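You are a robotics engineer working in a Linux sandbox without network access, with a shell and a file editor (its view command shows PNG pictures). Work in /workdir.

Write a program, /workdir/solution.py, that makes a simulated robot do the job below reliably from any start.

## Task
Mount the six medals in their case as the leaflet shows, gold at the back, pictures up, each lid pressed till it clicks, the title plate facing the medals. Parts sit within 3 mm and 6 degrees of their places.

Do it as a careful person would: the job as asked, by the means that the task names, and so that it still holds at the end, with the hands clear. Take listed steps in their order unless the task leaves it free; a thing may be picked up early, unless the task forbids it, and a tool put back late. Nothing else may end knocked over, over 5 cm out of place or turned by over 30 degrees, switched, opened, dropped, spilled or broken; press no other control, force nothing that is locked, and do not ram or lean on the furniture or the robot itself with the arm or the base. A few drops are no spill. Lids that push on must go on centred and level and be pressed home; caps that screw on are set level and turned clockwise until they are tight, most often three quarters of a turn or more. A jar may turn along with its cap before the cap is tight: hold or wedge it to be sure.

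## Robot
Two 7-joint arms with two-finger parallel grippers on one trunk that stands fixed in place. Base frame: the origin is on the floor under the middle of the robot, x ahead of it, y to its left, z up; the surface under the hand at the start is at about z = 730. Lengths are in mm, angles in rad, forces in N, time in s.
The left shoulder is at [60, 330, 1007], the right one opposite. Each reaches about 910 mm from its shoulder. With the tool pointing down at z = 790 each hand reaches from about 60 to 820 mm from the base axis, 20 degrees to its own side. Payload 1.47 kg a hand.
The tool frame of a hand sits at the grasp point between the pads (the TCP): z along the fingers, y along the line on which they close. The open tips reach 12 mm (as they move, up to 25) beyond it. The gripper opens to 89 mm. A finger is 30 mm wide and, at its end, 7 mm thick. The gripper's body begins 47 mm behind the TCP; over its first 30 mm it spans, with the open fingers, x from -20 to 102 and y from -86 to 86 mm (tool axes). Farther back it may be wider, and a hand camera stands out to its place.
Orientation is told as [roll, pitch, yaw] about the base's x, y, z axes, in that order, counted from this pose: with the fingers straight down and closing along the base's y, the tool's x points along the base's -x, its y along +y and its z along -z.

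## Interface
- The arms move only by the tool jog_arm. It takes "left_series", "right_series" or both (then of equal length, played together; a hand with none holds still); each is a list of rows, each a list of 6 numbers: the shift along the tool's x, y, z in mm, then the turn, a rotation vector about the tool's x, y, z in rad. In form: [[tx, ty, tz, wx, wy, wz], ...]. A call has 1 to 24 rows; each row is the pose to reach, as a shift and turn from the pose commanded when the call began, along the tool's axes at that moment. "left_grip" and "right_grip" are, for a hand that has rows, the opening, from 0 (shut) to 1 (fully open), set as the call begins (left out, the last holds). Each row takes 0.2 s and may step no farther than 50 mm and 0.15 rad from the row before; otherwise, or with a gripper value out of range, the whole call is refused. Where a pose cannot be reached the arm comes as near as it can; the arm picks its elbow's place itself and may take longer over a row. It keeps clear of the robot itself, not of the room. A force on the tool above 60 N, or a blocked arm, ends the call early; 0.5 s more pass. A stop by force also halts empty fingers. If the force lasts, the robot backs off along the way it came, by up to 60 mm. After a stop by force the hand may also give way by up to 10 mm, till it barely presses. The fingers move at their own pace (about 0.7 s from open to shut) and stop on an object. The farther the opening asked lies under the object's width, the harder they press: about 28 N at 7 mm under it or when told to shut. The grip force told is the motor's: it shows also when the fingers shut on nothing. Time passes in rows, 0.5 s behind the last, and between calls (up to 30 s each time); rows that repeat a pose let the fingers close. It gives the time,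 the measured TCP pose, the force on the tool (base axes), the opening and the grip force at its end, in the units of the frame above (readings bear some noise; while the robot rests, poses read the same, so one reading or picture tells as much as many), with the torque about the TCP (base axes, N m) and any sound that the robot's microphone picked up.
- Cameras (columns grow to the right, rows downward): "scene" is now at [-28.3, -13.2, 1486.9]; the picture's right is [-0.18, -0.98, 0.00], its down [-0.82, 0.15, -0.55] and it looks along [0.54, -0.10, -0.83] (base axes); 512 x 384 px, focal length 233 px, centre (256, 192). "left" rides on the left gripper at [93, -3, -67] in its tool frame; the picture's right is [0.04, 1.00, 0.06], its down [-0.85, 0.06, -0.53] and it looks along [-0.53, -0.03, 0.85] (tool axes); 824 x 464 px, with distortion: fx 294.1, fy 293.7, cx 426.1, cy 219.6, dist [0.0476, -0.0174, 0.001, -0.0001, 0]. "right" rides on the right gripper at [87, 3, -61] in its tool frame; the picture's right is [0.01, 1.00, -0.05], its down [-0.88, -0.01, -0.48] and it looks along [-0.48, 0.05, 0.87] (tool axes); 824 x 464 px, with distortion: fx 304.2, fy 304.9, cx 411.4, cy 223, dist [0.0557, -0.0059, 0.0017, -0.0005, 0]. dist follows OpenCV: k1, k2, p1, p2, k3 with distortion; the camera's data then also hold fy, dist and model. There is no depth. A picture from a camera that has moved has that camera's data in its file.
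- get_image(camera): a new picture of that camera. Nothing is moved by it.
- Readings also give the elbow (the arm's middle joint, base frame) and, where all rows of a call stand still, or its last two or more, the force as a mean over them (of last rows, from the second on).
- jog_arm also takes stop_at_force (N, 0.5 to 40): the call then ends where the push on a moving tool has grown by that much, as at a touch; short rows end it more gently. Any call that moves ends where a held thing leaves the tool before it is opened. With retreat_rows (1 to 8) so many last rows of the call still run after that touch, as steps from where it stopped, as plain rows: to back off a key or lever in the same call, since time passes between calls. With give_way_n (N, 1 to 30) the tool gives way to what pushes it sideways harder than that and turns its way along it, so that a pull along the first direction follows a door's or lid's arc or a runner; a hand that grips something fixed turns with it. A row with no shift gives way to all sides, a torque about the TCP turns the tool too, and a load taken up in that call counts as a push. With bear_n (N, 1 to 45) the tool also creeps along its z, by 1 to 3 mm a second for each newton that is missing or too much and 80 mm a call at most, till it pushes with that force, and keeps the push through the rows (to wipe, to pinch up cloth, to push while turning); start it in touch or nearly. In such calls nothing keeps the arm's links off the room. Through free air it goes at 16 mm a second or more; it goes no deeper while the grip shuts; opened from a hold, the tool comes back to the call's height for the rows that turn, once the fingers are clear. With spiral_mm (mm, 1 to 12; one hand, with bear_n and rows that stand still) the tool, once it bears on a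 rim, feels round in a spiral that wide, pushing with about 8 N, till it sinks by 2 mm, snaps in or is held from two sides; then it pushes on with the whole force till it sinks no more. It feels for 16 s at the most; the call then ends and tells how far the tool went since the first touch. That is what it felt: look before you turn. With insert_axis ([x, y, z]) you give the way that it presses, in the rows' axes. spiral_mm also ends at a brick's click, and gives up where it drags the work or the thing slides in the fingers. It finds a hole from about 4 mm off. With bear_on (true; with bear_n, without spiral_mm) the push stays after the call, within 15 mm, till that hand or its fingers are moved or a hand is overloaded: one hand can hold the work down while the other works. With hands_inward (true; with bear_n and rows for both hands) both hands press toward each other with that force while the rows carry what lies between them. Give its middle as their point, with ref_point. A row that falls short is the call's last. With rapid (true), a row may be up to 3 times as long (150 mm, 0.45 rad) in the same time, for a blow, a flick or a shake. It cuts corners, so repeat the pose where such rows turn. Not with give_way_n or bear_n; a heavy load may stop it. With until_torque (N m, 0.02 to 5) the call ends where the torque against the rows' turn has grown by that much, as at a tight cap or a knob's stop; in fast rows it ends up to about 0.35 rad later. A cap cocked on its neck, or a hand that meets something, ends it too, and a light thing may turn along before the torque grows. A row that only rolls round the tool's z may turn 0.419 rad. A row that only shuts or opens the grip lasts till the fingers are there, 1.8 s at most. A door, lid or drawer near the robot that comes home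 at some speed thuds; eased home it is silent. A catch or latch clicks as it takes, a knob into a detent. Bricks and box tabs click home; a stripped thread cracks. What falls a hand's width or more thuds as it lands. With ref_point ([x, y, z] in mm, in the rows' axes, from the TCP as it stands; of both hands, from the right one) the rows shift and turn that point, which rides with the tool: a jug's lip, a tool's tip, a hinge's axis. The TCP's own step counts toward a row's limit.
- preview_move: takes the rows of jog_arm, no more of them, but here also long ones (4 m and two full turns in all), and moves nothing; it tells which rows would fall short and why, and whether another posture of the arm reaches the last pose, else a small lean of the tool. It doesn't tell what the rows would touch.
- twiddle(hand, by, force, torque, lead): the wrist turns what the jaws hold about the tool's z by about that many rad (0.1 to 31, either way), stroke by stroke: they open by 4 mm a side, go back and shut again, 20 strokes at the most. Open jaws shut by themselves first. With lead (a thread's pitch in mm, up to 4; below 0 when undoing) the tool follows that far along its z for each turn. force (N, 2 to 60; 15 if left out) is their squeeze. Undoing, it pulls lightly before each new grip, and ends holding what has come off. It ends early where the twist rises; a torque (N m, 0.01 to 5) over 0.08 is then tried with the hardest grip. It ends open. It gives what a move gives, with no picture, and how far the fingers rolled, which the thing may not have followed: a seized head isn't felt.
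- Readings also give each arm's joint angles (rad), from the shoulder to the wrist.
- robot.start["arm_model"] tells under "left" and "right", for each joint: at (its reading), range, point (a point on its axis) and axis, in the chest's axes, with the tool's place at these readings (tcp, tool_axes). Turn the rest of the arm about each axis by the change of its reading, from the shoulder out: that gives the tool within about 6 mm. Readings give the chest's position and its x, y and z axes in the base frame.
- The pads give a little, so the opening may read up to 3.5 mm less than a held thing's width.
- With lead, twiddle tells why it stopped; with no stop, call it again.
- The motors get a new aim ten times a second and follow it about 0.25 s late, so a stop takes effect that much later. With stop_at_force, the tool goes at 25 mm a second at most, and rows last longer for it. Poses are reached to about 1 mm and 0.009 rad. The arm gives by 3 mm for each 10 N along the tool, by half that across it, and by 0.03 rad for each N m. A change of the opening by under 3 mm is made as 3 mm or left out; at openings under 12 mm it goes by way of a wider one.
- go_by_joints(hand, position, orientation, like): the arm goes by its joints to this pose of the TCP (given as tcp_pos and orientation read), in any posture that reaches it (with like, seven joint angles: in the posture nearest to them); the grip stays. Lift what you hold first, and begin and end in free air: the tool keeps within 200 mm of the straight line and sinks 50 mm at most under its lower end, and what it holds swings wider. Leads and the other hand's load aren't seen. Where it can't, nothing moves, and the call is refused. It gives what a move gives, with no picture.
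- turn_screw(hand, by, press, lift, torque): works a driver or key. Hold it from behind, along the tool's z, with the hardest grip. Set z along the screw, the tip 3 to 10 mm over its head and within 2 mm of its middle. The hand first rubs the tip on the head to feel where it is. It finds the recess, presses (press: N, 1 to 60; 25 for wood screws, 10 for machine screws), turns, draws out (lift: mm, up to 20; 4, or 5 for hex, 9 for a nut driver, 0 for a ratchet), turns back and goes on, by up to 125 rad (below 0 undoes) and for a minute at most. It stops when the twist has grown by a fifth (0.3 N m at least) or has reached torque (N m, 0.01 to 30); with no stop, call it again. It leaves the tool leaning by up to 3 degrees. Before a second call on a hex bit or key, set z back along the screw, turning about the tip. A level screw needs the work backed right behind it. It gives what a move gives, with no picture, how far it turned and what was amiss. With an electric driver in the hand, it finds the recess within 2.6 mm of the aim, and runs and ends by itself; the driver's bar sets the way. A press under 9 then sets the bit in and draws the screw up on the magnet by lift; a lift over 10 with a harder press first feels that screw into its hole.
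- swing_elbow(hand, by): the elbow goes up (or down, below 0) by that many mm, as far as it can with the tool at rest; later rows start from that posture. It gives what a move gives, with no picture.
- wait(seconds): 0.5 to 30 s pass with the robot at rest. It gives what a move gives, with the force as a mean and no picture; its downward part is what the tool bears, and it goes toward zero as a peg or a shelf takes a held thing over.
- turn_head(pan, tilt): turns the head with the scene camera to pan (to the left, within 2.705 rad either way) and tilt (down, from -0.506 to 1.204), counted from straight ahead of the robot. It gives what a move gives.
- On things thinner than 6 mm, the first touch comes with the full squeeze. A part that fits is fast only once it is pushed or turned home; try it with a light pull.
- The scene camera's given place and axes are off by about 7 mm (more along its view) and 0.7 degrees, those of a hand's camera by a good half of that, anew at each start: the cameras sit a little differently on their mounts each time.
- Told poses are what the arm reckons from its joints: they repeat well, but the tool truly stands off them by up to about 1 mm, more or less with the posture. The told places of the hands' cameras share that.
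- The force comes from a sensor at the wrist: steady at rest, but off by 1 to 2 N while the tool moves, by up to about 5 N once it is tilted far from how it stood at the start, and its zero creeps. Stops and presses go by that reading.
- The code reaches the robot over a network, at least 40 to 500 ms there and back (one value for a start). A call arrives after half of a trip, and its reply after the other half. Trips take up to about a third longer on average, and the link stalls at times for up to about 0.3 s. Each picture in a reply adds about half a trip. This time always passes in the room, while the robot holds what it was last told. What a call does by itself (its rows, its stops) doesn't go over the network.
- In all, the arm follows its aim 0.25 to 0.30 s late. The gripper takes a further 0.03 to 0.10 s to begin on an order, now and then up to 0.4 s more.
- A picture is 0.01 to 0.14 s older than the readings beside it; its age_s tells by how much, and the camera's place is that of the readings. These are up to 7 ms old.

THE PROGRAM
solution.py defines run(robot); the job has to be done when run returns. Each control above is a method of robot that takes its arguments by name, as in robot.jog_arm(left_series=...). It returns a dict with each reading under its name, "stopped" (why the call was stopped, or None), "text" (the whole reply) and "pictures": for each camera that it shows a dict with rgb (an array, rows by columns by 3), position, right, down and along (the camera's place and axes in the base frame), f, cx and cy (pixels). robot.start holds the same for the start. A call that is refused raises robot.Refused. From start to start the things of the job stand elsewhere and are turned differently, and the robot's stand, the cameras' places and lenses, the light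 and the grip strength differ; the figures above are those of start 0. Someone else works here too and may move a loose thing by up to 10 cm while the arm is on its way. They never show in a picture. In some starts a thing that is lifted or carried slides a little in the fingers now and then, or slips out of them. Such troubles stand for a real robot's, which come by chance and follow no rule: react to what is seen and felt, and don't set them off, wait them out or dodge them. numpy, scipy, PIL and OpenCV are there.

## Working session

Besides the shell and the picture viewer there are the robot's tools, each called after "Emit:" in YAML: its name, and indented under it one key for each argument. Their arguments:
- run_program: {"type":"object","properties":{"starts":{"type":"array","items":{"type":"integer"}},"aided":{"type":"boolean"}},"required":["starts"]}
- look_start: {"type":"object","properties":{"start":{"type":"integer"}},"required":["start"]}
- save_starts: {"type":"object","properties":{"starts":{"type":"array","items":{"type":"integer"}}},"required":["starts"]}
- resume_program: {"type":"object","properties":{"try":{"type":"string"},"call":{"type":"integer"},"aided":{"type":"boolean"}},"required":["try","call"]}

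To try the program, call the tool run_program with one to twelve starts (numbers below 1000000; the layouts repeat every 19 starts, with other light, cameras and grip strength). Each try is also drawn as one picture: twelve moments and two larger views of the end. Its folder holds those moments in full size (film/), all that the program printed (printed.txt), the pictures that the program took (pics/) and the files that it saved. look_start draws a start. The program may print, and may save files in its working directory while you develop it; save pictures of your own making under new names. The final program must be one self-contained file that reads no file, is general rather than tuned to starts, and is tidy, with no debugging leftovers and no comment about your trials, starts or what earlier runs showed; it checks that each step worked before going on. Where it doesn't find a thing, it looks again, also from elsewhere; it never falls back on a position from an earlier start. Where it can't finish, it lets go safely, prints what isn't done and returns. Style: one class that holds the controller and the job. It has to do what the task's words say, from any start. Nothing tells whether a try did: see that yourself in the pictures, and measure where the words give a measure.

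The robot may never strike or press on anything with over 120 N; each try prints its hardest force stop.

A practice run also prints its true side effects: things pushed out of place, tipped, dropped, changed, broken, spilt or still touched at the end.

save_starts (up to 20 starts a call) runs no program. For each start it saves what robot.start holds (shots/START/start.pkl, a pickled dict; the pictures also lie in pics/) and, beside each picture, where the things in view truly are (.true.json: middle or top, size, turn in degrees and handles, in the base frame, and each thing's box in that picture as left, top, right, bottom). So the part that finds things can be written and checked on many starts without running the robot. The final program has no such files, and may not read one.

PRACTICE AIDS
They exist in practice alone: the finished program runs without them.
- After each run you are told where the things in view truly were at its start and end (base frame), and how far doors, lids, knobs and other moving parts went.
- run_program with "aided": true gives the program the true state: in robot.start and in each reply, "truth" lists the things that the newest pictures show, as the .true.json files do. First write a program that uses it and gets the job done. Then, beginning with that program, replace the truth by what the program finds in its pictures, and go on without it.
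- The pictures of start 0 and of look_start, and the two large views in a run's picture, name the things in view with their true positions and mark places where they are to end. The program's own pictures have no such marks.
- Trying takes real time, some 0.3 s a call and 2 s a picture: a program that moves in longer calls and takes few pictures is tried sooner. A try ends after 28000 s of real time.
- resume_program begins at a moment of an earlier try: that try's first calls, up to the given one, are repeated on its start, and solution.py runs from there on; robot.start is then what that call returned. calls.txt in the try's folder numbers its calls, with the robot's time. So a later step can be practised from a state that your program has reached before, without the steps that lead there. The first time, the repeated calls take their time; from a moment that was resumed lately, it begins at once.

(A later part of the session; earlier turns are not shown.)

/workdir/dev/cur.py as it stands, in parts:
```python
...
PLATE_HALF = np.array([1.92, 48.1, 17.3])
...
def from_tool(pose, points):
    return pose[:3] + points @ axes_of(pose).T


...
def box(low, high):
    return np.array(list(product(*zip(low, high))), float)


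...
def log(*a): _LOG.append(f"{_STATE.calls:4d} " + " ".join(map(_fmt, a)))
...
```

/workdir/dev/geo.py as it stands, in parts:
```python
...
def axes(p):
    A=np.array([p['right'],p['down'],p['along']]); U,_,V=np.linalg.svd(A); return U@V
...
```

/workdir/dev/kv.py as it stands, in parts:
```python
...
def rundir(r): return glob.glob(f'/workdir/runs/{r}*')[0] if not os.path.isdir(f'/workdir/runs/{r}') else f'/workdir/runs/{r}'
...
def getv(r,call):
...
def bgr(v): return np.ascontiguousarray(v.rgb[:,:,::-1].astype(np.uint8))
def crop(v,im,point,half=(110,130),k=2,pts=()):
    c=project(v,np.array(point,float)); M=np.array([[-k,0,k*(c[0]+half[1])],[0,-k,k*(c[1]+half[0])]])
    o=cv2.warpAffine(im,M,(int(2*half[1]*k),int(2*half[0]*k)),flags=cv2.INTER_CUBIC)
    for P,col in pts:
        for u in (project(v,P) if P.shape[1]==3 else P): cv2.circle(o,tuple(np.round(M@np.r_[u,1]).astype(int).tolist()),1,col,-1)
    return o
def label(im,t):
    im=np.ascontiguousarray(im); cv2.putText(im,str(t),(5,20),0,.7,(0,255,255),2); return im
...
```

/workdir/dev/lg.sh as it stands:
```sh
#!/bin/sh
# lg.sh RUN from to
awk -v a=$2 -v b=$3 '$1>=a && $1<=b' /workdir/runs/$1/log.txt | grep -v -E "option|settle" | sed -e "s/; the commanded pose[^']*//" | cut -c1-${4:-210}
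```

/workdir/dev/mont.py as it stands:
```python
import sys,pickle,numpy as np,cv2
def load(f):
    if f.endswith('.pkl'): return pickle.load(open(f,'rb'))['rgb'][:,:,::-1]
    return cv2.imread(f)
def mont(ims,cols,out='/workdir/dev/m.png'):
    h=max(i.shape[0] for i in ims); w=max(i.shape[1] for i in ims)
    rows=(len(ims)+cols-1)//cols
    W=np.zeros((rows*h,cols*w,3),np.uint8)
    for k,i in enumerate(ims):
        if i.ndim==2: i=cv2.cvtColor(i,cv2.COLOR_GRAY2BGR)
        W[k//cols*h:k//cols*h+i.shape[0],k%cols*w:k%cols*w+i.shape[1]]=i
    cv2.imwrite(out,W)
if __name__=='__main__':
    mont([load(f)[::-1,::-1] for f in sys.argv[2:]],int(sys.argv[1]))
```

View /workdir/dev/m.png

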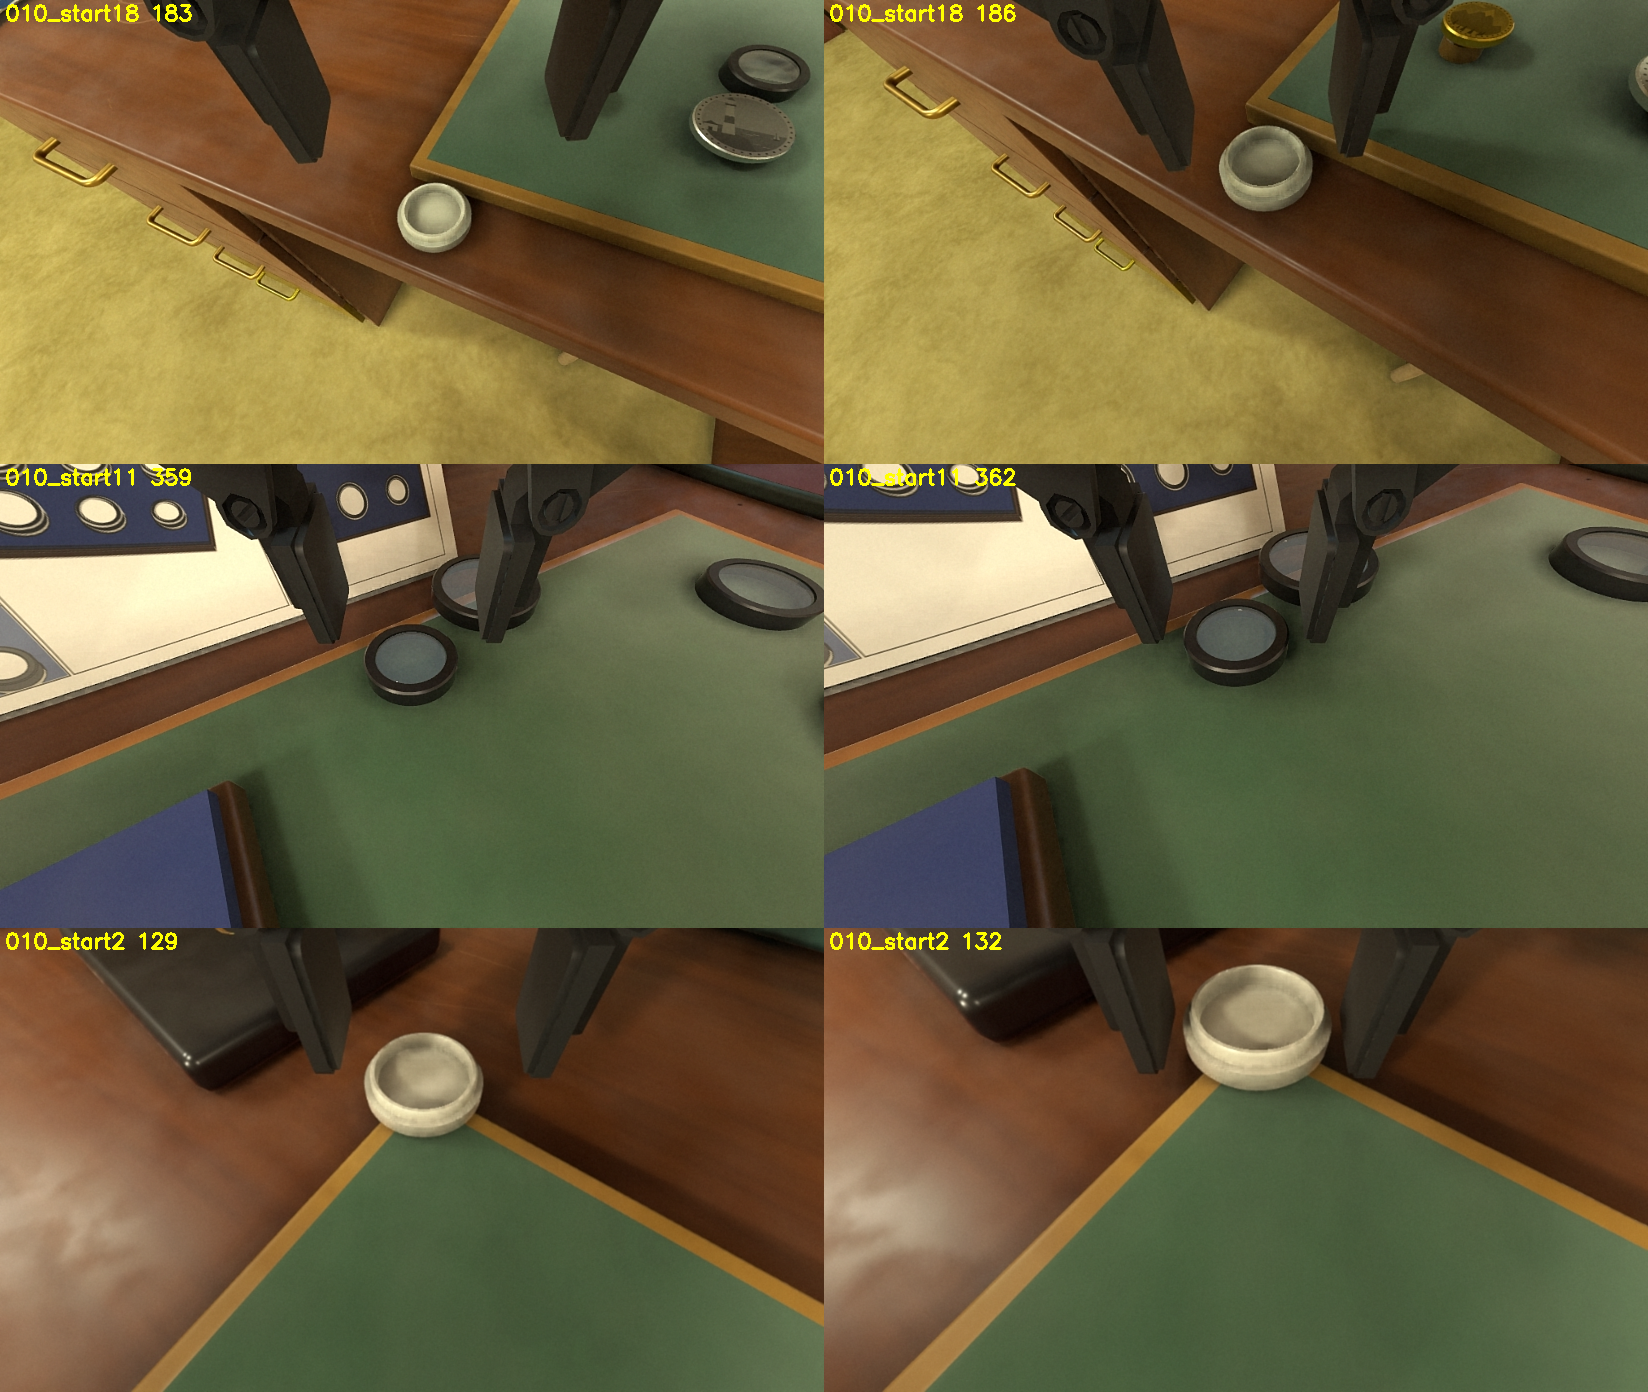

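```bash
cd /workdir/dev && ./lg.sh 010_start13 388 425 200 | grep -v " disc "; echo -----; ./lg.sh 010_start14 146 160 250;  python3 st.py 010 1 | tail -24
```

```text
 389   felt 1.66 0.00 -0.42 1190.90
 391   gripped -0.55 22.10 [0.2, 0.0, -0.1] [-0.26 0.52 0.24]
 394   held [0.30 -0.19 -0.72] [-0.01 0.00 0.03] 0.92
 394   case [-1.04 -0.32 2.69 0.001 0.000 -0.001 0.001] 0.83
 396   landed lid (silver 2) [-0.10 -0.05 3.18] tips -3.84 [0.1, 0.0, 0.8]
 399   seated? lid (silver 2) [1.10 0.65 0.56] [0.09 -0.18 0.03] 0.41
 399 NOT SEATED
 406   seated? lid (silver 2) [1.28 -0.33 1.18] [-0.12 -0.25 0.03] 0.46
 406 NOT SEATED
 413   seated? lid (silver 2) [0.31 0.50 1.55] [0.10 -0.18 0.03] 0.53
 413 NOT SEATED
 420   seated? lid (silver 2) [1.71 -0.53 2.41] [-0.02 -0.02 0.03] 0.84
 423   lid top 3.76 0.00 False
 424       TRUE small capsule [587.0, -194.0, 755.0] -81.00 0
 424   pressed 12 2.71 [-3.1, 3.1, 12.3] False
 425       <jog_arm> ['heard: snap']
 425   pressed 20 1.51 [-5.8, 6.4, 19.9] True
-----
 147 pick left [591.79 337.41 774.63 0.344 0.000 0.000] pitch -0.00 yaw 0.12 cost 0.07 0.00 (gold 0) shift [-0.16 -0.13 -0.06] 0.92
 149   felt 0.21 0.00 0.10 1210.90
 151   gripped -0.72 20.40 [0.1, -0.4, 0.5] [-0.33 0.03 -0.37]
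 152       TRUE large capsule [592.0, 338.0, 785.0] 101.00 0
 153       <jog_arm> ['stopped in row 15 (left hand): the held thing left the tool']
 153       TRUE large capsule [684.0, 79.0, 769.0] 81.00 0
 153 TROUBLE in insert ove
 156   seated? capsule (gold 0) [-0.55 -0.65 0.10] [-0.00 0.00 -0.12] 0.94
 160 inspect capsule 2 [748.31 388.83 757.35] -> {kind=capsule size=2 radius=19.14 centre=[748.82 389.68 755.63] slant=[-0.00 -0.00] turn=0.00 score=0.90 tone=0.58 yellow=-0.14}
14 153 TROUBLE in insert ove; 322 TROUBLE a part was not where it had been seen; 369 held lid 1.55,-0.2 tilt 0.00 s0.93; 566 TROUBLE the title plate did not go into its slot
15 127 TROUBLE a part was not where it had been seen; 537 TROUBLE the title plate was not found; 574 TROUBLE the title plate was not found; 611 TROUBLE the title plate was not found; 648 TROUBLE the title plate was not found; 685 TROUBLE the title plate was not found; 722 TROUBLE the title plate was not found
16 168 TROUBLE a part was not where it had been seen; 177 TROUBLE none known capsule; 195 TROUBLE none known capsule; 213 TROUBLE none known capsule; 231 TROUBLE none known capsule; 249 TROUBLE none known capsule; 267 TROUBLE none known capsule; 285 TROUBLE none known capsule; 303 TROUBLE none known capsule; 321 TROUBLE none known capsule; 339 TROUBLE none known capsule; 357 TROUBLE none known capsule; 375 TROUBLE none known capsule; 393 TROUBLE none known capsule; 411 TROUBLE none known capsule; 435 TROUBLE a part was not where it had been seen; 444 TROUBLE none known capsule; 462 TROUBLE none known capsule; 480 TROUBLE none known capsule
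17 326 TROUBLE a part was not where it had been seen; 489 held lid 1.31,0.02 tilt 0.01 s0.93; 572 TROUBLE the title plate was not found; 609 TROUBLE the title plate was not found; 646 TROUBLE the title plate was not found; 683 TROUBLE the title plate was not found; 720 TROUBLE the title plate was not found; 757 TROUBLE the title plate was not found
18 159 TROUBLE none known capsule; 187 TROUBLE the fingers did not come down beside a part; 204 TROUBLE the fingers did not come down beside a part; 221 TROUBLE the fingers did not come down beside a part; 238 TROUBLE the fingers did not come down beside a part; 425 TROUBLE in insert move; 425 TROUBLE stopped in row 8 (left hand): the held thing left the tool; the; 531 held lid 1.16,1.71 tilt 0.00 s0.91
case 271 lo [-0.92 -0.64 -0.76 -0.01  0.   -0.   -0.    0.74] hi [1.   0.62 1.32 0.   0.   0.   0.   0.96]
click 66 lo [12.] hi [45.]
felt 219 lo [  -0.64    0.     -1.17 1058.04] hi [   5.52    8.85    5.87 1298.  ]
gripped capsule 78 lo [-1.05 16.36] hi [ 0.06 27.74]
gripped lid 71 lo [-1.07 16.74] hi [ 0.12 27.92]
gripped medal 68 lo [-0.64 15.94] hi [ 0.43 27.83]
held capsule 70 lo [-0.91 -0.14 -0.8  -0.01 -0.01 -0.12  0.73] hi [0.59 0.31 0.81 0.01 0.02 0.09 0.94]
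held lid 67 lo [-0.44 -0.19 -0.69 -0.01 -0.01 -0.12  0.86] hi [1.53 0.32 1.82 0.01 0.01 0.09 0.97]
held medal 66 lo [-0.62 -0.2  -0.68 -0.03 -0.02 -0.06  0.72] hi [0.51 0.3  0.53 0.04 0.03 0.03 0.92]
inspect capsule 85 lo [0.78] hi [0.94]
inspect gold 34 lo [0.84] hi [0.94]
inspect lid 73 lo [0.87] hi [0.97]
inspect silver 34 lo [0.85] hi [0.94]
landed capsule 70 lo [-0.75 -0.5   1.13 -0.39] hi [0.56 0.57 3.16 0.49]
landed lid 69 lo [-0.78 -0.81 -0.7  -3.8 ] hi [0.25 0.66 3.52 0.49]
landed medal 66 lo [-0.86 -0.69 -4.57 -0.39] hi [ 0.22  0.83 -2.08  0.55]
seated capsule 71 lo [-0.87 -0.63 -0.58  0.    0.   -0.12  0.9 ] hi [0.59 0.65 0.91 0.   0.01 0.09 0.98]
seated lid 69 lo [ 0.1  -0.63  0.12 -0.02 -0.18 -0.12  0.49] hi [ 1.81  0.72  2.1   0.06 -0.    0.09  0.95]
seated medal 66 lo [-0.42 -0.93 -1.38 -0.03 -0.01 -0.05  0.87] hi [1.79 1.35 0.18 0.03 0.02 0.05 0.95]
```

```bash
cd /workdir/dev && grep -E "calibrated|sighting" ../runs/010_start13/log.txt | cut -c1-220; grep -E " pick |felt|  case" ../runs/010_start13/log.txt | awk '{ if ($2=="pick") printf "\n%s %s ", $1,$3; else if ($2=="felt") printf "felt %s %s ", $3,$5; else printf "case %s ", $5 }'; python3 kv.py 010_start13 -c 394 399 406 413 420
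```

```text
   8   sighting [637.90 -118.28 747.21 -0.033 1.000 0.003 0.004] 0.84
  10   sighting [636.92 -119.03 750.97 -0.031 1.000 0.004 0.002] 0.92
  12   sighting [633.64 -120.06 753.54 -0.032 0.979 0.002 0.003] 0.93
  14   sighting [634.55 -121.38 754.75 -0.032 0.972 0.001 0.002] 0.92
  16   sighting [636.17 -121.00 755.51 -0.032 0.974 -0.002 0.003] 0.92
  18   sighting [634.05 -120.83 755.54 -0.033 0.972 0.001 0.001] 0.92
  22   sighting [632.81 -118.74 754.61 -0.032 0.973 0.003 0.001] 0.87
  22 calibrated left [-0.59 1.01 2.40 -0.000 -0.000 -0.004] [635.22 -119.17 753.16 -0.029 0.974 0.001 0.001] 0.16 head [-17.72 1.67 6.84 -0.031]
  34   sighting [634.35 -118.33 747.32 -0.022 1.000 -0.005 0.010] 0.93
  36   sighting [634.93 -117.38 750.76 -0.024 1.000 -0.006 0.008] 0.97
  38   sighting [632.73 -115.79 754.30 -0.021 0.977 -0.000 0.009] 0.97
  40   sighting [634.95 -115.19 755.34 -0.021 0.972 0.003 0.005] 0.96
  42   sighting [635.89 -116.65 755.49 -0.020 0.973 0.003 0.003] 0.97
  44   sighting [633.77 -115.26 755.81 -0.020 0.975 0.003 0.005] 0.97
  48   sighting [631.09 -117.10 755.04 -0.021 0.973 -0.002 0.008] 0.91
  48 calibrated right [-0.92 1.20 3.37 -0.003 0.003 0.004] [634.03 -118.28 753.21 -0.024 0.973 -0.000 0.004] 0.21 head [1.19 -0.89 -0.05 -0.005]

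69 right felt -0.48 -0.66 case -0.37 
88 right felt -0.58 -0.46 case 0.08 
109 left felt 0.11 -0.99 case 0.12 
129 left felt 0.07 -1.06 case 0.18 
150 left 
166 left felt -0.16 -0.72 case 0.22 
187 right felt 0.36 -0.23 case 0.36 
206 right felt 0.71 0.08 case -0.33 
229 right felt -0.14 -1.64 case -0.04 
250 left felt 0.34 -0.99 
270 right felt -0.44 -0.71 case 0.32 
289 right felt 0.35 -1.17 case -0.26 
308 right felt 0.16 0.37 case 0.02 
329 left felt 0.33 -0.65 case 0.29 
348 left felt -0.12 -0.59 case 0.23 case 2.88 
387 left felt 1.66 -0.42 case 2.69 
433 left felt 2.03 0.48 case 2.74 
460 right felt 0.03 0.14 case -0.16 
485 right felt 0.07 0.76 case -0.05 
510 right felt 0.30 0.31 case 0.15 
540 plate case -0.24 case -0.26 
```

View /workdir/dev/m.png

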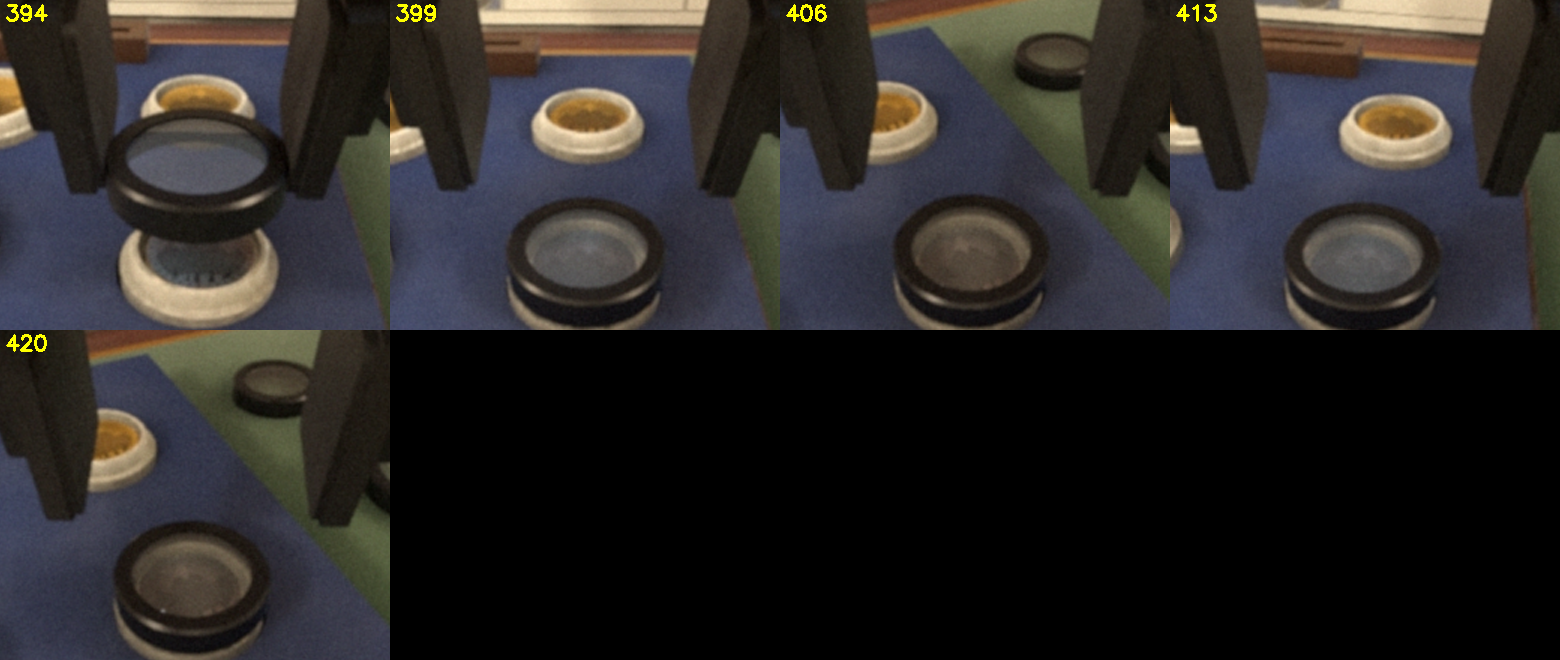

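```bash
cd /workdir/dev && ./lg.sh 010_start13 345 388 230 | grep -v " disc "; grep -E "^ *(3[5-8][0-9]) " ../runs/010_start13/calls.txt | tr '\n' ';' | cut -c1-1200
```

```text
 345 inspect lid 0 [644.22 66.98 742.35] -> {kind=lid size=0 radius=26.16 centre=[645.06 67.35 740.77] slant=[-0.00 0.00] turn=0.00 score=0.89 tone=-1.16 yellow=-0.20}
 348 pick left [645.06 67.35 759.60 -0.012 0.000 0.000] pitch -0.00 yaw -0.03 cost 0.00 0.00 (gold 0) shift [-0.15 -0.05 -0.17] 0.91
 350   felt -0.12 0.00 -0.59 1114.00
 352   gripped -0.32 22.80 [0.0, -0.4, 1.2] [-0.61 -1.00 0.46]
 353       TRUE large capsule lid [646.0, 68.0, 769.0] 81.00 0
 354       TRUE large capsule lid [663.0, -47.0, 784.0] 80.00 0
 355   held [-0.59 -0.15 -0.25] [0.00 -0.01 0.03] 0.88
 355   case [0.32 -0.28 0.23 -0.003 0.000 -0.000 -0.001] 0.79
 356       TRUE large capsule lid [663.0, -47.0, 770.0] 80.00 0
 357       TRUE large capsule lid [663.0, -46.0, 763.0] 80.00 0
 357   landed lid (gold 0) [-0.52 -0.15 3.35] tips -3.71 [0.3, -0.3, 0.8]
 360   seated? lid (gold 0) [1.17 -0.05 0.57] [-0.00 -0.01 0.03] 0.83
 363   lid top 1.61 0.00 False
 364   pressed 12 1.06 [-4.4, 3.4, 13.1] False
 365       <jog_arm> ['heard: snap']
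 365   pressed 20 -0.54 [-7.8, 5.5, 20.2] True
 367       <swing_elbow> ['left hand out of reach, approached as far as the arm can: row 1']
 371 inspect lid 2 [739.57 159.82 742.57] -> None
 371 TROUBLE a part was not where it had been seen 
 378   case [0.96 -0.69 2.88 0.003 0.000 0.001 -0.001] 0.75
 384 inspect lid 2 [653.04 133.23 743.80] -> {kind=lid size=2 radius=18.67 centre=[652.83 133.19 742.14] slant=[-0.01 0.00] turn=0.00 score=0.88 tone=-1.16 yellow=-0.24}
 387 pick left [655.75 133.22 765.81 0.009 -0.240 0.000] pitch -0.24 yaw -0.03 cost 1.89 0.00 (silver 2) shift [0.21 0.46 0.07] 0.93
350 624.3 s jog_arm;351 625.5 s jog_arm;352 627.2 s jog_arm;353 628.6 s jog_arm;354 631.3 s jog_arm;355 631.4 s get_image;356 633.4 s jog_arm;357 635.8 s jog_arm;358 637.5 s jog_arm;359 639.3 s jog_arm;360 639.4 s get_image;361 641.8 s jog_arm;362 643.6 s jog_arm;363 646.0 s jog_arm;364 648.2 s jog_arm;365 650.5 s jog_arm;366 652.1 s jog_arm;367 653.4 s swing_elbow;368 655.9 s jog_arm;369 656.0 s get_image;370 657.9 s jog_arm;371 658.0 s get_image;372 661.8 s get_image;373 663.5 s jog_arm;374 665.4 s jog_arm;375 667.3 s jog_arm;376 670.5 s go_by_joints;377 674.4 s jog_arm;378 674.5 s get_image;379 677.6 s jog_arm;380 677.7 s get_image;381 680.4 s jog_arm;382 680.5 s get_image;383 682.4 s jog_arm;384 682.5 s get_image;385 685.6 s jog_arm;386 687.4 s jog_arm;387 687.5 s get_image;388 689.6 s jog_arm;389 691.5 s jog_arm;
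```

```bash
cd /workdir/dev && for s in 13 17 14 0 11; do echo; echo == $s; grep -E " pick |felt|  case|go_by|swing|TROUBLE" ../runs/010_start$s/log.txt | awk '{ if ($2=="pick") printf "| %s %s p%s ", $1,substr($3,1,1),$11; else if ($2=="felt") printf "f%s ", $3; else if ($2=="case") printf "c%s ", $5; else printf "%s ", $2 }' | cut -c1-900; done; python3 - <<'E'
from kv import *
for c in (348,355,369,371,378,387,394,433,460):
    v,j,h=getv('010_start13',c); print(c,h.name,j.case,h.case_top,h.error, len(h.mounts))
E
```

```text
== 13
| 69 r p-0.00 f-0.48 c-0.37 | 88 r p-0.00 f-0.58 c0.08 | 109 l p-0.16 f0.11 c0.12 <swing_elbow> | 129 l p-0.00 f0.07 c0.18 | 150 l p-0.48 | 166 l p-0.00 f-0.16 c0.22 | 187 r p-0.00 f0.36 c0.36 | 206 r p-0.00 f0.71 c-0.33 | 229 r p-0.00 f-0.14 c-0.04 | 250 l p0.00 f0.34 | 270 r p-0.00 f-0.44 c0.32 | 289 r p-0.00 f0.35 c-0.26 | 308 r p-0.00 f0.16 c0.02 | 329 l p-0.00 f0.33 c0.29 | 348 l p-0.00 f-0.12 c0.23 <swing_elbow> TROUBLE c2.88 | 387 l p-0.24 f1.66 c2.69 | 433 l p-0.00 f2.03 c2.74 | 460 r p-0.00 f0.03 c-0.16 | 485 r p-0.00 f0.07 c-0.05 | 510 r p-0.00 f0.30 c0.15 | 540 p p[709.47 c-0.24 c-0.26 

== 17
| 71 l p-0.00 f0.01 c0.20 | 90 l p-0.00 f0.35 c0.39 | 109 l p-0.00 f0.07 c0.06 | 128 l p-0.00 f0.17 c0.21 | 147 l p-0.16 f-0.09 c0.37 | 169 l p-0.08 | 187 l p-0.00 f-0.17 c-0.14 | 206 l p-0.00 f-0.15 c-0.04 | 225 l p-0.32 f-0.49 c-0.14 | 247 r p-0.00 f0.18 c-0.40 | 267 r p-0.00 f0.39 c0.10 | 286 r p-0.00 f0.24 c0.26 | 307 l p-0.00 f0.03 c0.27 TROUBLE c0.17 | 342 r p-0.00 f0.11 c-0.11 | 369 r p-0.00 f-0.00 c0.02 | 396 r p-0.00 f-0.12 c-0.28 c-0.31 | 428 r p-0.00 f0.11 c-0.08 | 455 r p-0.00 f-0.07 c-0.11 | 482 r p-0.00 f0.06 c-0.45 | 515 p p[677.35 c-0.07 c-0.17 c-0.06 c-0.18 c-0.12 TROUBLE c-0.24 TROUBLE c0.06 TROUBLE c-0.02 TROUBLE c-0.20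 TROUBLE c-0.15 TROUBLE 

== 14
| 69 r p-0.16 f0.16 c0.20 | 88 r p-0.00 f0.19 c0.09 | 111 l p0.08 | 128 l p-0.00 f0.22 c-0.43 | 147 l p-0.00 f0.21 TROUBLE | 163 l p-0.00 f0.14 c-0.52 | 182 l p-0.08 f0.33 c-0.32 | 203 r p-0.08 f0.08 c0.05 | 222 r p-0.24 f-0.03 c0.36 <swing_elbow> | 243 r p-0.00 f0.45 c0.16 | 265 l p-0.00 f0.17 c-0.18 | 284 l p-0.00 f0.07 c0.08 | 305 l p-0.00 f0.10 c-0.42 TROUBLE c0.30 | 338 l p-0.00 f1.11 c1.34 | 362 l p-0.00 f0.99 c1.00 | 388 r p-0.00 f0.10 c-0.08 | 412 r p-0.00 f0.32 c0.42 | 436 r p-0.00 f0.10 c0.16 | 462 r p-0.40 f0.16 | 479 r p-0.08 f0.12 c0.08 | 510 p p[743.92 c1.26 c1.35 c1.14 c1.12 c1.07 c1.07 c1.33 c1.21 c1.06 c1.22 c1.00 c1.00 c1.07 c1.13 c1.08 c1.31 TROUBLE c-1.28 | 590 p p[744.47 c0.10 c0.11 

== 0
TROUBLE c-0.00 | 82 r p-0.00 f-0.15 c-0.27 | 101 r p-0.00 f0.01 c-0.17 | 120 r p-0.00 f-0.16 c-0.01 | 139 r p-0.00 f-0.22 c-0.08 | 160 l p-0.00 f0.44 c0.53 | 179 l p-0.16 f0.22 c0.41 <swing_elbow> | 199 l p-0.00 f-0.17 c-0.17 | 221 r p-0.00 f-0.08 c-0.11 | 241 r p-0.00 f0.04 c0.13 | 262 r p-0.00 f-0.03 c-0.18 | 285 l p-0.00 f0.20 c0.47 | 304 l p-0.00 f0.30 c0.59 | 324 l p-0.00 f0.23 c0.51 | 348 l p-0.00 f0.12 c0.73 | 372 l p-0.00 f0.50 c0.79 | 396 l p-0.00 f0.46 c0.62 | 422 r p-0.00 f-0.14 c-0.12 | 446 r p-0.00 f-0.03 c-0.14 | 475 p p[581.74 TROUBLE c-0.07 | 496 p p[581.49 c0.42 

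== 11
| 73 l p0.08 | 90 l p-0.00 f-0.29 c-0.47 | 109 l p-0.00 f-0.25 c-0.26 | 130 r p-0.00 f0.38 c0.70 | 151 l p-0.00 f-0.15 c-0.57 | 170 l p-0.00 f-0.23 c-0.11 <swing_elbow> | 190 l p-0.00 f-0.48 c-0.18 | 209 l p-0.00 f-0.33 c-0.05 | 230 r p-0.16 f-0.13 c-0.05 <swing_elbow> | 251 r p-0.00 f0.31 c0.39 | 271 r p-0.00 f-0.13 c0.09 | 292 l p-0.00 f-0.09 c-0.37 | 311 l p-0.00 f-0.36 c-0.17 | 333 r p-0.00 f0.04 c0.14 | 359 r p-0.08 f5.89 TROUBLE c-0.21 | 377 r p-0.16 f-0.26 c-0.14 <swing_elbow> | 404 r p-0.00 f0.04 c0.29 | 430 r p-0.00 f0.14 TROUBLE TROUBLE c-0.10 | 452 r p-0.00 f-0.17 c0.23 | 479 r p-0.00 f0.01 c0.47 | 505 r p-0.08 f-0.16 c0.16 | 536 p p[731.49 c-0.05 
348 left [ 635.323 -119.06   753.159   -0.028    0.973    0.       0.   ] 753.1592230148292 [-0.593  1.009  2.404 -0.    -0.    -0.004] 8
355 left [ 635.323 -119.06   753.159   -0.028    0.973    0.       0.   ] 753.1592230148292 [-0.593  1.009  2.404 -0.    -0.    -0.004] 8
369 left [ 635.642 -119.344  753.159   -0.031    0.973    0.       0.   ] 753.1592230148292 [-0.593  1.009  2.404 -0.    -0.    -0.004] 8
371 left [ 635.642 -119.344  753.159   -0.031    0.973    0.       0.   ] 753.1592230148292 [-0.593  1.009  2.404 -0.    -0.    -0.004] 8
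378 left [ 635.642 -119.344  753.159   -0.031    0.973    0.       0.   ] 753.1592230148292 [-0.593  1.009  2.404 -0.    -0.    -0.004] 8
387 left [ 636.601 -120.029  753.159   -0.028    0.973    0.       0.   ] 753.1592230148292 [-0.593  1.009  2.404 -0.    -0.    -0.004] 8
394 left [ 636.601 -120.029  753.159   -0.028    0.973    0.       0.   ] 753.1592230148292 [-0.593  1.009  2.404 -0.    -0.    -0.004] 8
433 left [ 635.565 -120.35   753.159   -0.027    0.973    0.       0.   ] 753.1592230148292 [-0.593  1.009  2.404 -0.    -0.    -0.004] 8
460 right [ 635.95  -119.928  753.207   -0.028    0.973    0.       0.   ] 753.2072843452191 [-0.921  1.196  3.369 -0.003  0.003  0.004] 8
```

```bash
cd /workdir/dev
for s in 0 2 4 8 11 12 13 14 15 17 18; do echo == $s; grep -E "plate" ../runs/010_start$s/log.txt | grep -v -E "search|not found" | awk '{ if ($2=="TRUE") printf "T%s%s%s %s | ", $5,$6,$7,$8; else if ($2=="plate" && $3!="seated?") printf "%s find %s %s %s s%s | ", $1,$3,$4,$8,$9; else if ($2=="pick") printf "%s pick %s y%s p%s end y%s p%s r%s | ", $1,$4,$8,$9,$14,$15,$16; else if ($2=="landed") printf "%s L%s ", $1, $6; else if ($3=="seated?") printf "%s seated | ", $1 }' | cut -c1-760; echo; done
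```

```text
== 0
T[337.0,-153.0,759.0] 69.00 | 62 find [337.46 -152.60 -0.365] s0.77 | 469 find [337.42 -152.92 -0.376] s0.75 | 475 pick right y-1.947 p0.000 end y-1.627 p0.000 r0.000] | 490 find [337.33 -152.52 -0.376] s0.80 | 496 pick right y-1.946 p0.000 end y-1.627 p0.000 r0.000] | T[335.0,-152.0,777.0] 67.00 | T[581.0,-152.0,799.0] 87.00 | T[581.0,-153.0,792.0] 87.00 | T[581.0,-153.0,778.0] 87.00 | 503 L10.15 508 seated | 

== 2
T[377.0,101.0,755.0] 94.00 | 64 find [376.78 100.39 0.073] s0.75 | 501 find [377.08 100.00 0.079] s0.79 | 507 pick left y1.650 p0.000 end y1.647 p0.000 r0.000] | T[377.0,101.0,773.0] 95.00 | T[589.0,118.0,794.0] 95.00 | T[589.0,118.0,785.0] 95.00 | T[590.0,117.0,773.0] 95.00 | 514 L8.48 519 seated | 

== 4
T[516.0,105.0,764.0] 89.00 | 64 find [516.06 105.88 -0.019] s0.82 | 498 find [516.46 105.87 -0.017] s0.83 | 504 pick left y1.554 p0.000 end y1.644 p0.000 r0.000] | 519 find [516.31 105.67 -0.015] s0.82 | 525 pick left y1.556 p0.000 end y1.637 p0.000 r0.000] | T[516.0,105.0,783.0] 89.00 | T[726.0,116.0,804.0] 94.00 | T[724.0,118.0,796.0] 94.00 | T[725.0,118.0,783.0] 94.00 | 532 L9.47 537 seated | 555 find [497.31 118.90 0.063] s0.32 | 563 find [497.46 106.71 0.068] s0.56 | 596 find [497.41 125.23 0.046] s0.33 | 604 find [718.87 103.64 0.027] s0.39 | 633 find [497.14 111.86 0.043] s0.44 | 641 find [497.28 104.89 0.071] s0.55 | 674 find [497.66 118.06 0.056] s0.26 | 682 find [497.34 106.71 0.069] s0.59 | 715 find [497.60 122.49 0.055] s0.33 | 723 find [

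== 8
T[534.0,-80.0,757.0] 85.00 | 62 find [533.53 -79.35 -0.090] s0.76 | 536 find [532.38 -85.56 -0.074] s0.37 | 542 find [533.96 -79.56 -0.084] s0.82 | 549 pick right y-4.797 p-0.300 end y-4.802 p-0.300 r-0.000] | T[534.0,-80.0,774.0] 85.00 | T[746.0,-100.0,796.0] 85.00 | T[747.0,-100.0,789.0] 85.00 | T[747.0,-99.0,776.0] 85.00 | 556 L9.14 562 seated | 

== 11
T[485.0,-18.0,754.0] 91.00 | 62 find [485.55 -18.39 0.027] s0.90 | 530 find [486.10 -17.98 0.028] s0.88 | 536 pick right y-1.543 p0.450 end y-1.566 p0.450 r-0.000] | T[486.0,-18.0,773.0] 91.00 | T[731.0,-2.0,795.0] 90.00 | T[732.0,-2.0,788.0] 90.00 | T[732.0,-2.0,773.0] 90.00 | 543 L10.50 548 seated | 

== 12
T[393.0,75.0,765.0] 93.00 | 64 find [393.03 74.86 0.053] s0.83 | 460 find [393.41 75.21 0.059] s0.79 | 466 pick left y1.630 p0.000 end y1.625 p0.000 r0.000] | T[393.0,74.0,783.0] 93.00 | T[615.0,87.0,805.0] 93.00 | T[615.0,87.0,797.0] 93.00 | T[615.0,87.0,783.0] 93.00 | 473 L9.28 478 seated | 

== 13
T[470.0,-124.0,754.0] 102.00 | 62 find [468.36 -124.48 0.224] s0.79 | 534 find [469.54 -124.44 0.230] s0.74 | 540 pick right y-1.340 p0.000 end y-1.595 p0.000 r0.000] | T[470.0,-125.0,772.0] 102.00 | T[711.0,-121.0,794.0] 89.00 | T[711.0,-121.0,786.0] 88.00 | T[711.0,-121.0,780.0] 88.00 | 547 L1.90 T[711.0,-121.0,790.0] 88.00 | T[711.0,-121.0,772.0] 89.00 | 551 L9.13 556 seated | 

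== 14
T[511.0,-29.0,767.0] 106.00 | 62 find [511.17 -29.28 0.273] s0.85 | 502 find [511.50 -29.30 0.274] s0.84 | 510 pick left y1.845 p0.450 end y1.690 p0.450 r0.000] | T[511.0,-29.0,785.0] 106.00 | T[744.0,11.0,806.0] 97.00 | T[744.0,10.0,800.0] 97.00 | T[745.0,11.0,797.0] 97.00 | 517 L-1.25 T[744.0,13.0,798.0] 97.00 | T[744.0,13.0,795.0] 97.00 | 521 L-1.50 T[744.0,14.0,805.0] 97.00 | T[743.0,13.0,792.0] 97.00 | 525 L1.55 T[744.0,15.0,800.0] 96.00 | 528 L-7.20 T[744.0,16.0,810.0] 96.00 | 531 L-7.88 T[743.0,17.0,793.0] 97.00 | 535 L-5.93 T[743.0,17.0,803.0] 97.00 | T[743.0,20.0,792.0] 96.00 | 538 L-10.03 T[743.0,20.0,802.0] 96.00 | T[743.0,23.0,794.0] 96.00 | 541 L-13.21 T[743.0,23.0,804.0] 96.00 | T[742.0,26.0,792.0] 96.00 | 544 L-16.38 T[743.0,27.0,802.0

== 15
T[429.0,94.0,760.0] 93.00 | 64 find [429.23 94.32 0.053] s0.73 | 489 find [429.41 93.82 0.056] s0.75 | 495 pick left y1.627 p0.000 end y1.645 p0.000 r0.000] | T[429.0,94.0,778.0] 93.00 | T[655.0,113.0,799.0] 94.00 | T[655.0,116.0,791.0] 94.00 | T[655.0,115.0,786.0] 94.00 | 502 L1.18 T[654.0,115.0,796.0] 94.00 | T[655.0,113.0,778.0] 94.00 | 506 L8.61 511 seated | 529 find [473.06 497.31 -1.517] s0.38 | 537 find [436.94 105.86 0.035] s0.24 | 574 find [437.25 103.92 0.051] s0.32 | 603 find [444.10 497.19 -1.577] s0.42 | 611 find [436.79 104.63 0.040] s0.21 | 640 find [473.64 497.89 -1.524] s0.44 | 648 find [437.19 105.97 0.031] s0.25 | 685 find [437.26 104.28 0.052] s0.35 | 714 find [445.46 495.81 -1.575] s0.41 | 722 find [436.96 104.63 0.042] s0.27 | 

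== 17
T[431.0,-41.0,765.0] 75.00 | 62 find [430.65 -41.10 -0.264] s0.72 | 509 find [431.93 -40.27 -0.262] s0.81 | 515 pick right y-1.833 p0.000 end y-1.576 p0.000 r0.000] | T[431.0,-40.0,783.0] 73.00 | T[677.0,-49.0,805.0] 89.00 | T[678.0,-47.0,795.0] 90.00 | T[678.0,-47.0,789.0] 90.00 | 522 L2.27 T[678.0,-47.0,799.0] 90.00 | T[678.0,-48.0,795.0] 90.00 | T[678.0,-48.0,789.0] 90.00 | 526 L1.64 T[678.0,-49.0,799.0] 90.00 | 530 L1.47 534 L4.86 T[678.0,-45.0,785.0] 90.00 | 539 L8.62 544 seated | 564 find [452.04 -49.71 -0.007] s0.12 | 572 find [452.54 -46.40 -0.004] s0.25 | 601 find [452.38 -38.11 -0.006] s0.09 | 609 find [453.22 -46.01 -0.007] s0.23 | 638 find [450.83 -46.05 -0.007] s0.43 | 646 find [451.93 -46.05 0.002] s0.31 | 675 find [451.54 -48.56 0.007]

== 18
T[442.0,-15.0,756.0] 90.00 | 62 find [442.08 -14.77 0.001] s0.79 | 577 find [441.79 -21.39 0.049] s0.41 | 583 find [442.25 -22.53 0.044] s0.40 | 591 find [444.41 -20.13 -0.001] s0.71 | 599 pick right y-1.571 p0.000 end y-1.571 p0.000 r0.000] | T[444.0,-14.0,774.0] 92.00 | T[658.0,-13.0,797.0] 90.00 | T[659.0,-14.0,788.0] 90.00 | T[659.0,-13.0,784.0] 90.00 | 606 L0.60 T[659.0,-14.0,794.0] 90.00 | T[660.0,-15.0,775.0] 90.00 | 610 L10.12 615 seated | 
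```

```bash
cd /workdir/dev && cat > t26.py <<'E'
from kv import *
import re
ims=[]
for s in (0,2,4,8,11,12,13,14,15,17,18):
    r=f'010_start{s}'
    c=[int(l.split()[0]) for l in open(rundir(r)+'/log.txt') if 'held plate' in l][0]
    v,j,h=getv(r,c); H=j.held
    corners=box(-PLATE_HALF*j.scale,PLATE_HALF*j.scale)@H.axes.T+H.centre
    near=corners[np.argsort(-corners@ (H.axes[:,1]*np.sign(H.axes[0,1])))[:4]]
    P=from_tool(v.pose,near)
    ims.append(label(crop(v,bgr(v),P.mean(0),(60,32),4,[(P,(0,0,255))]),s))
mont(ims,6)
E
python3 t26.py
```

```text
(no output)
```

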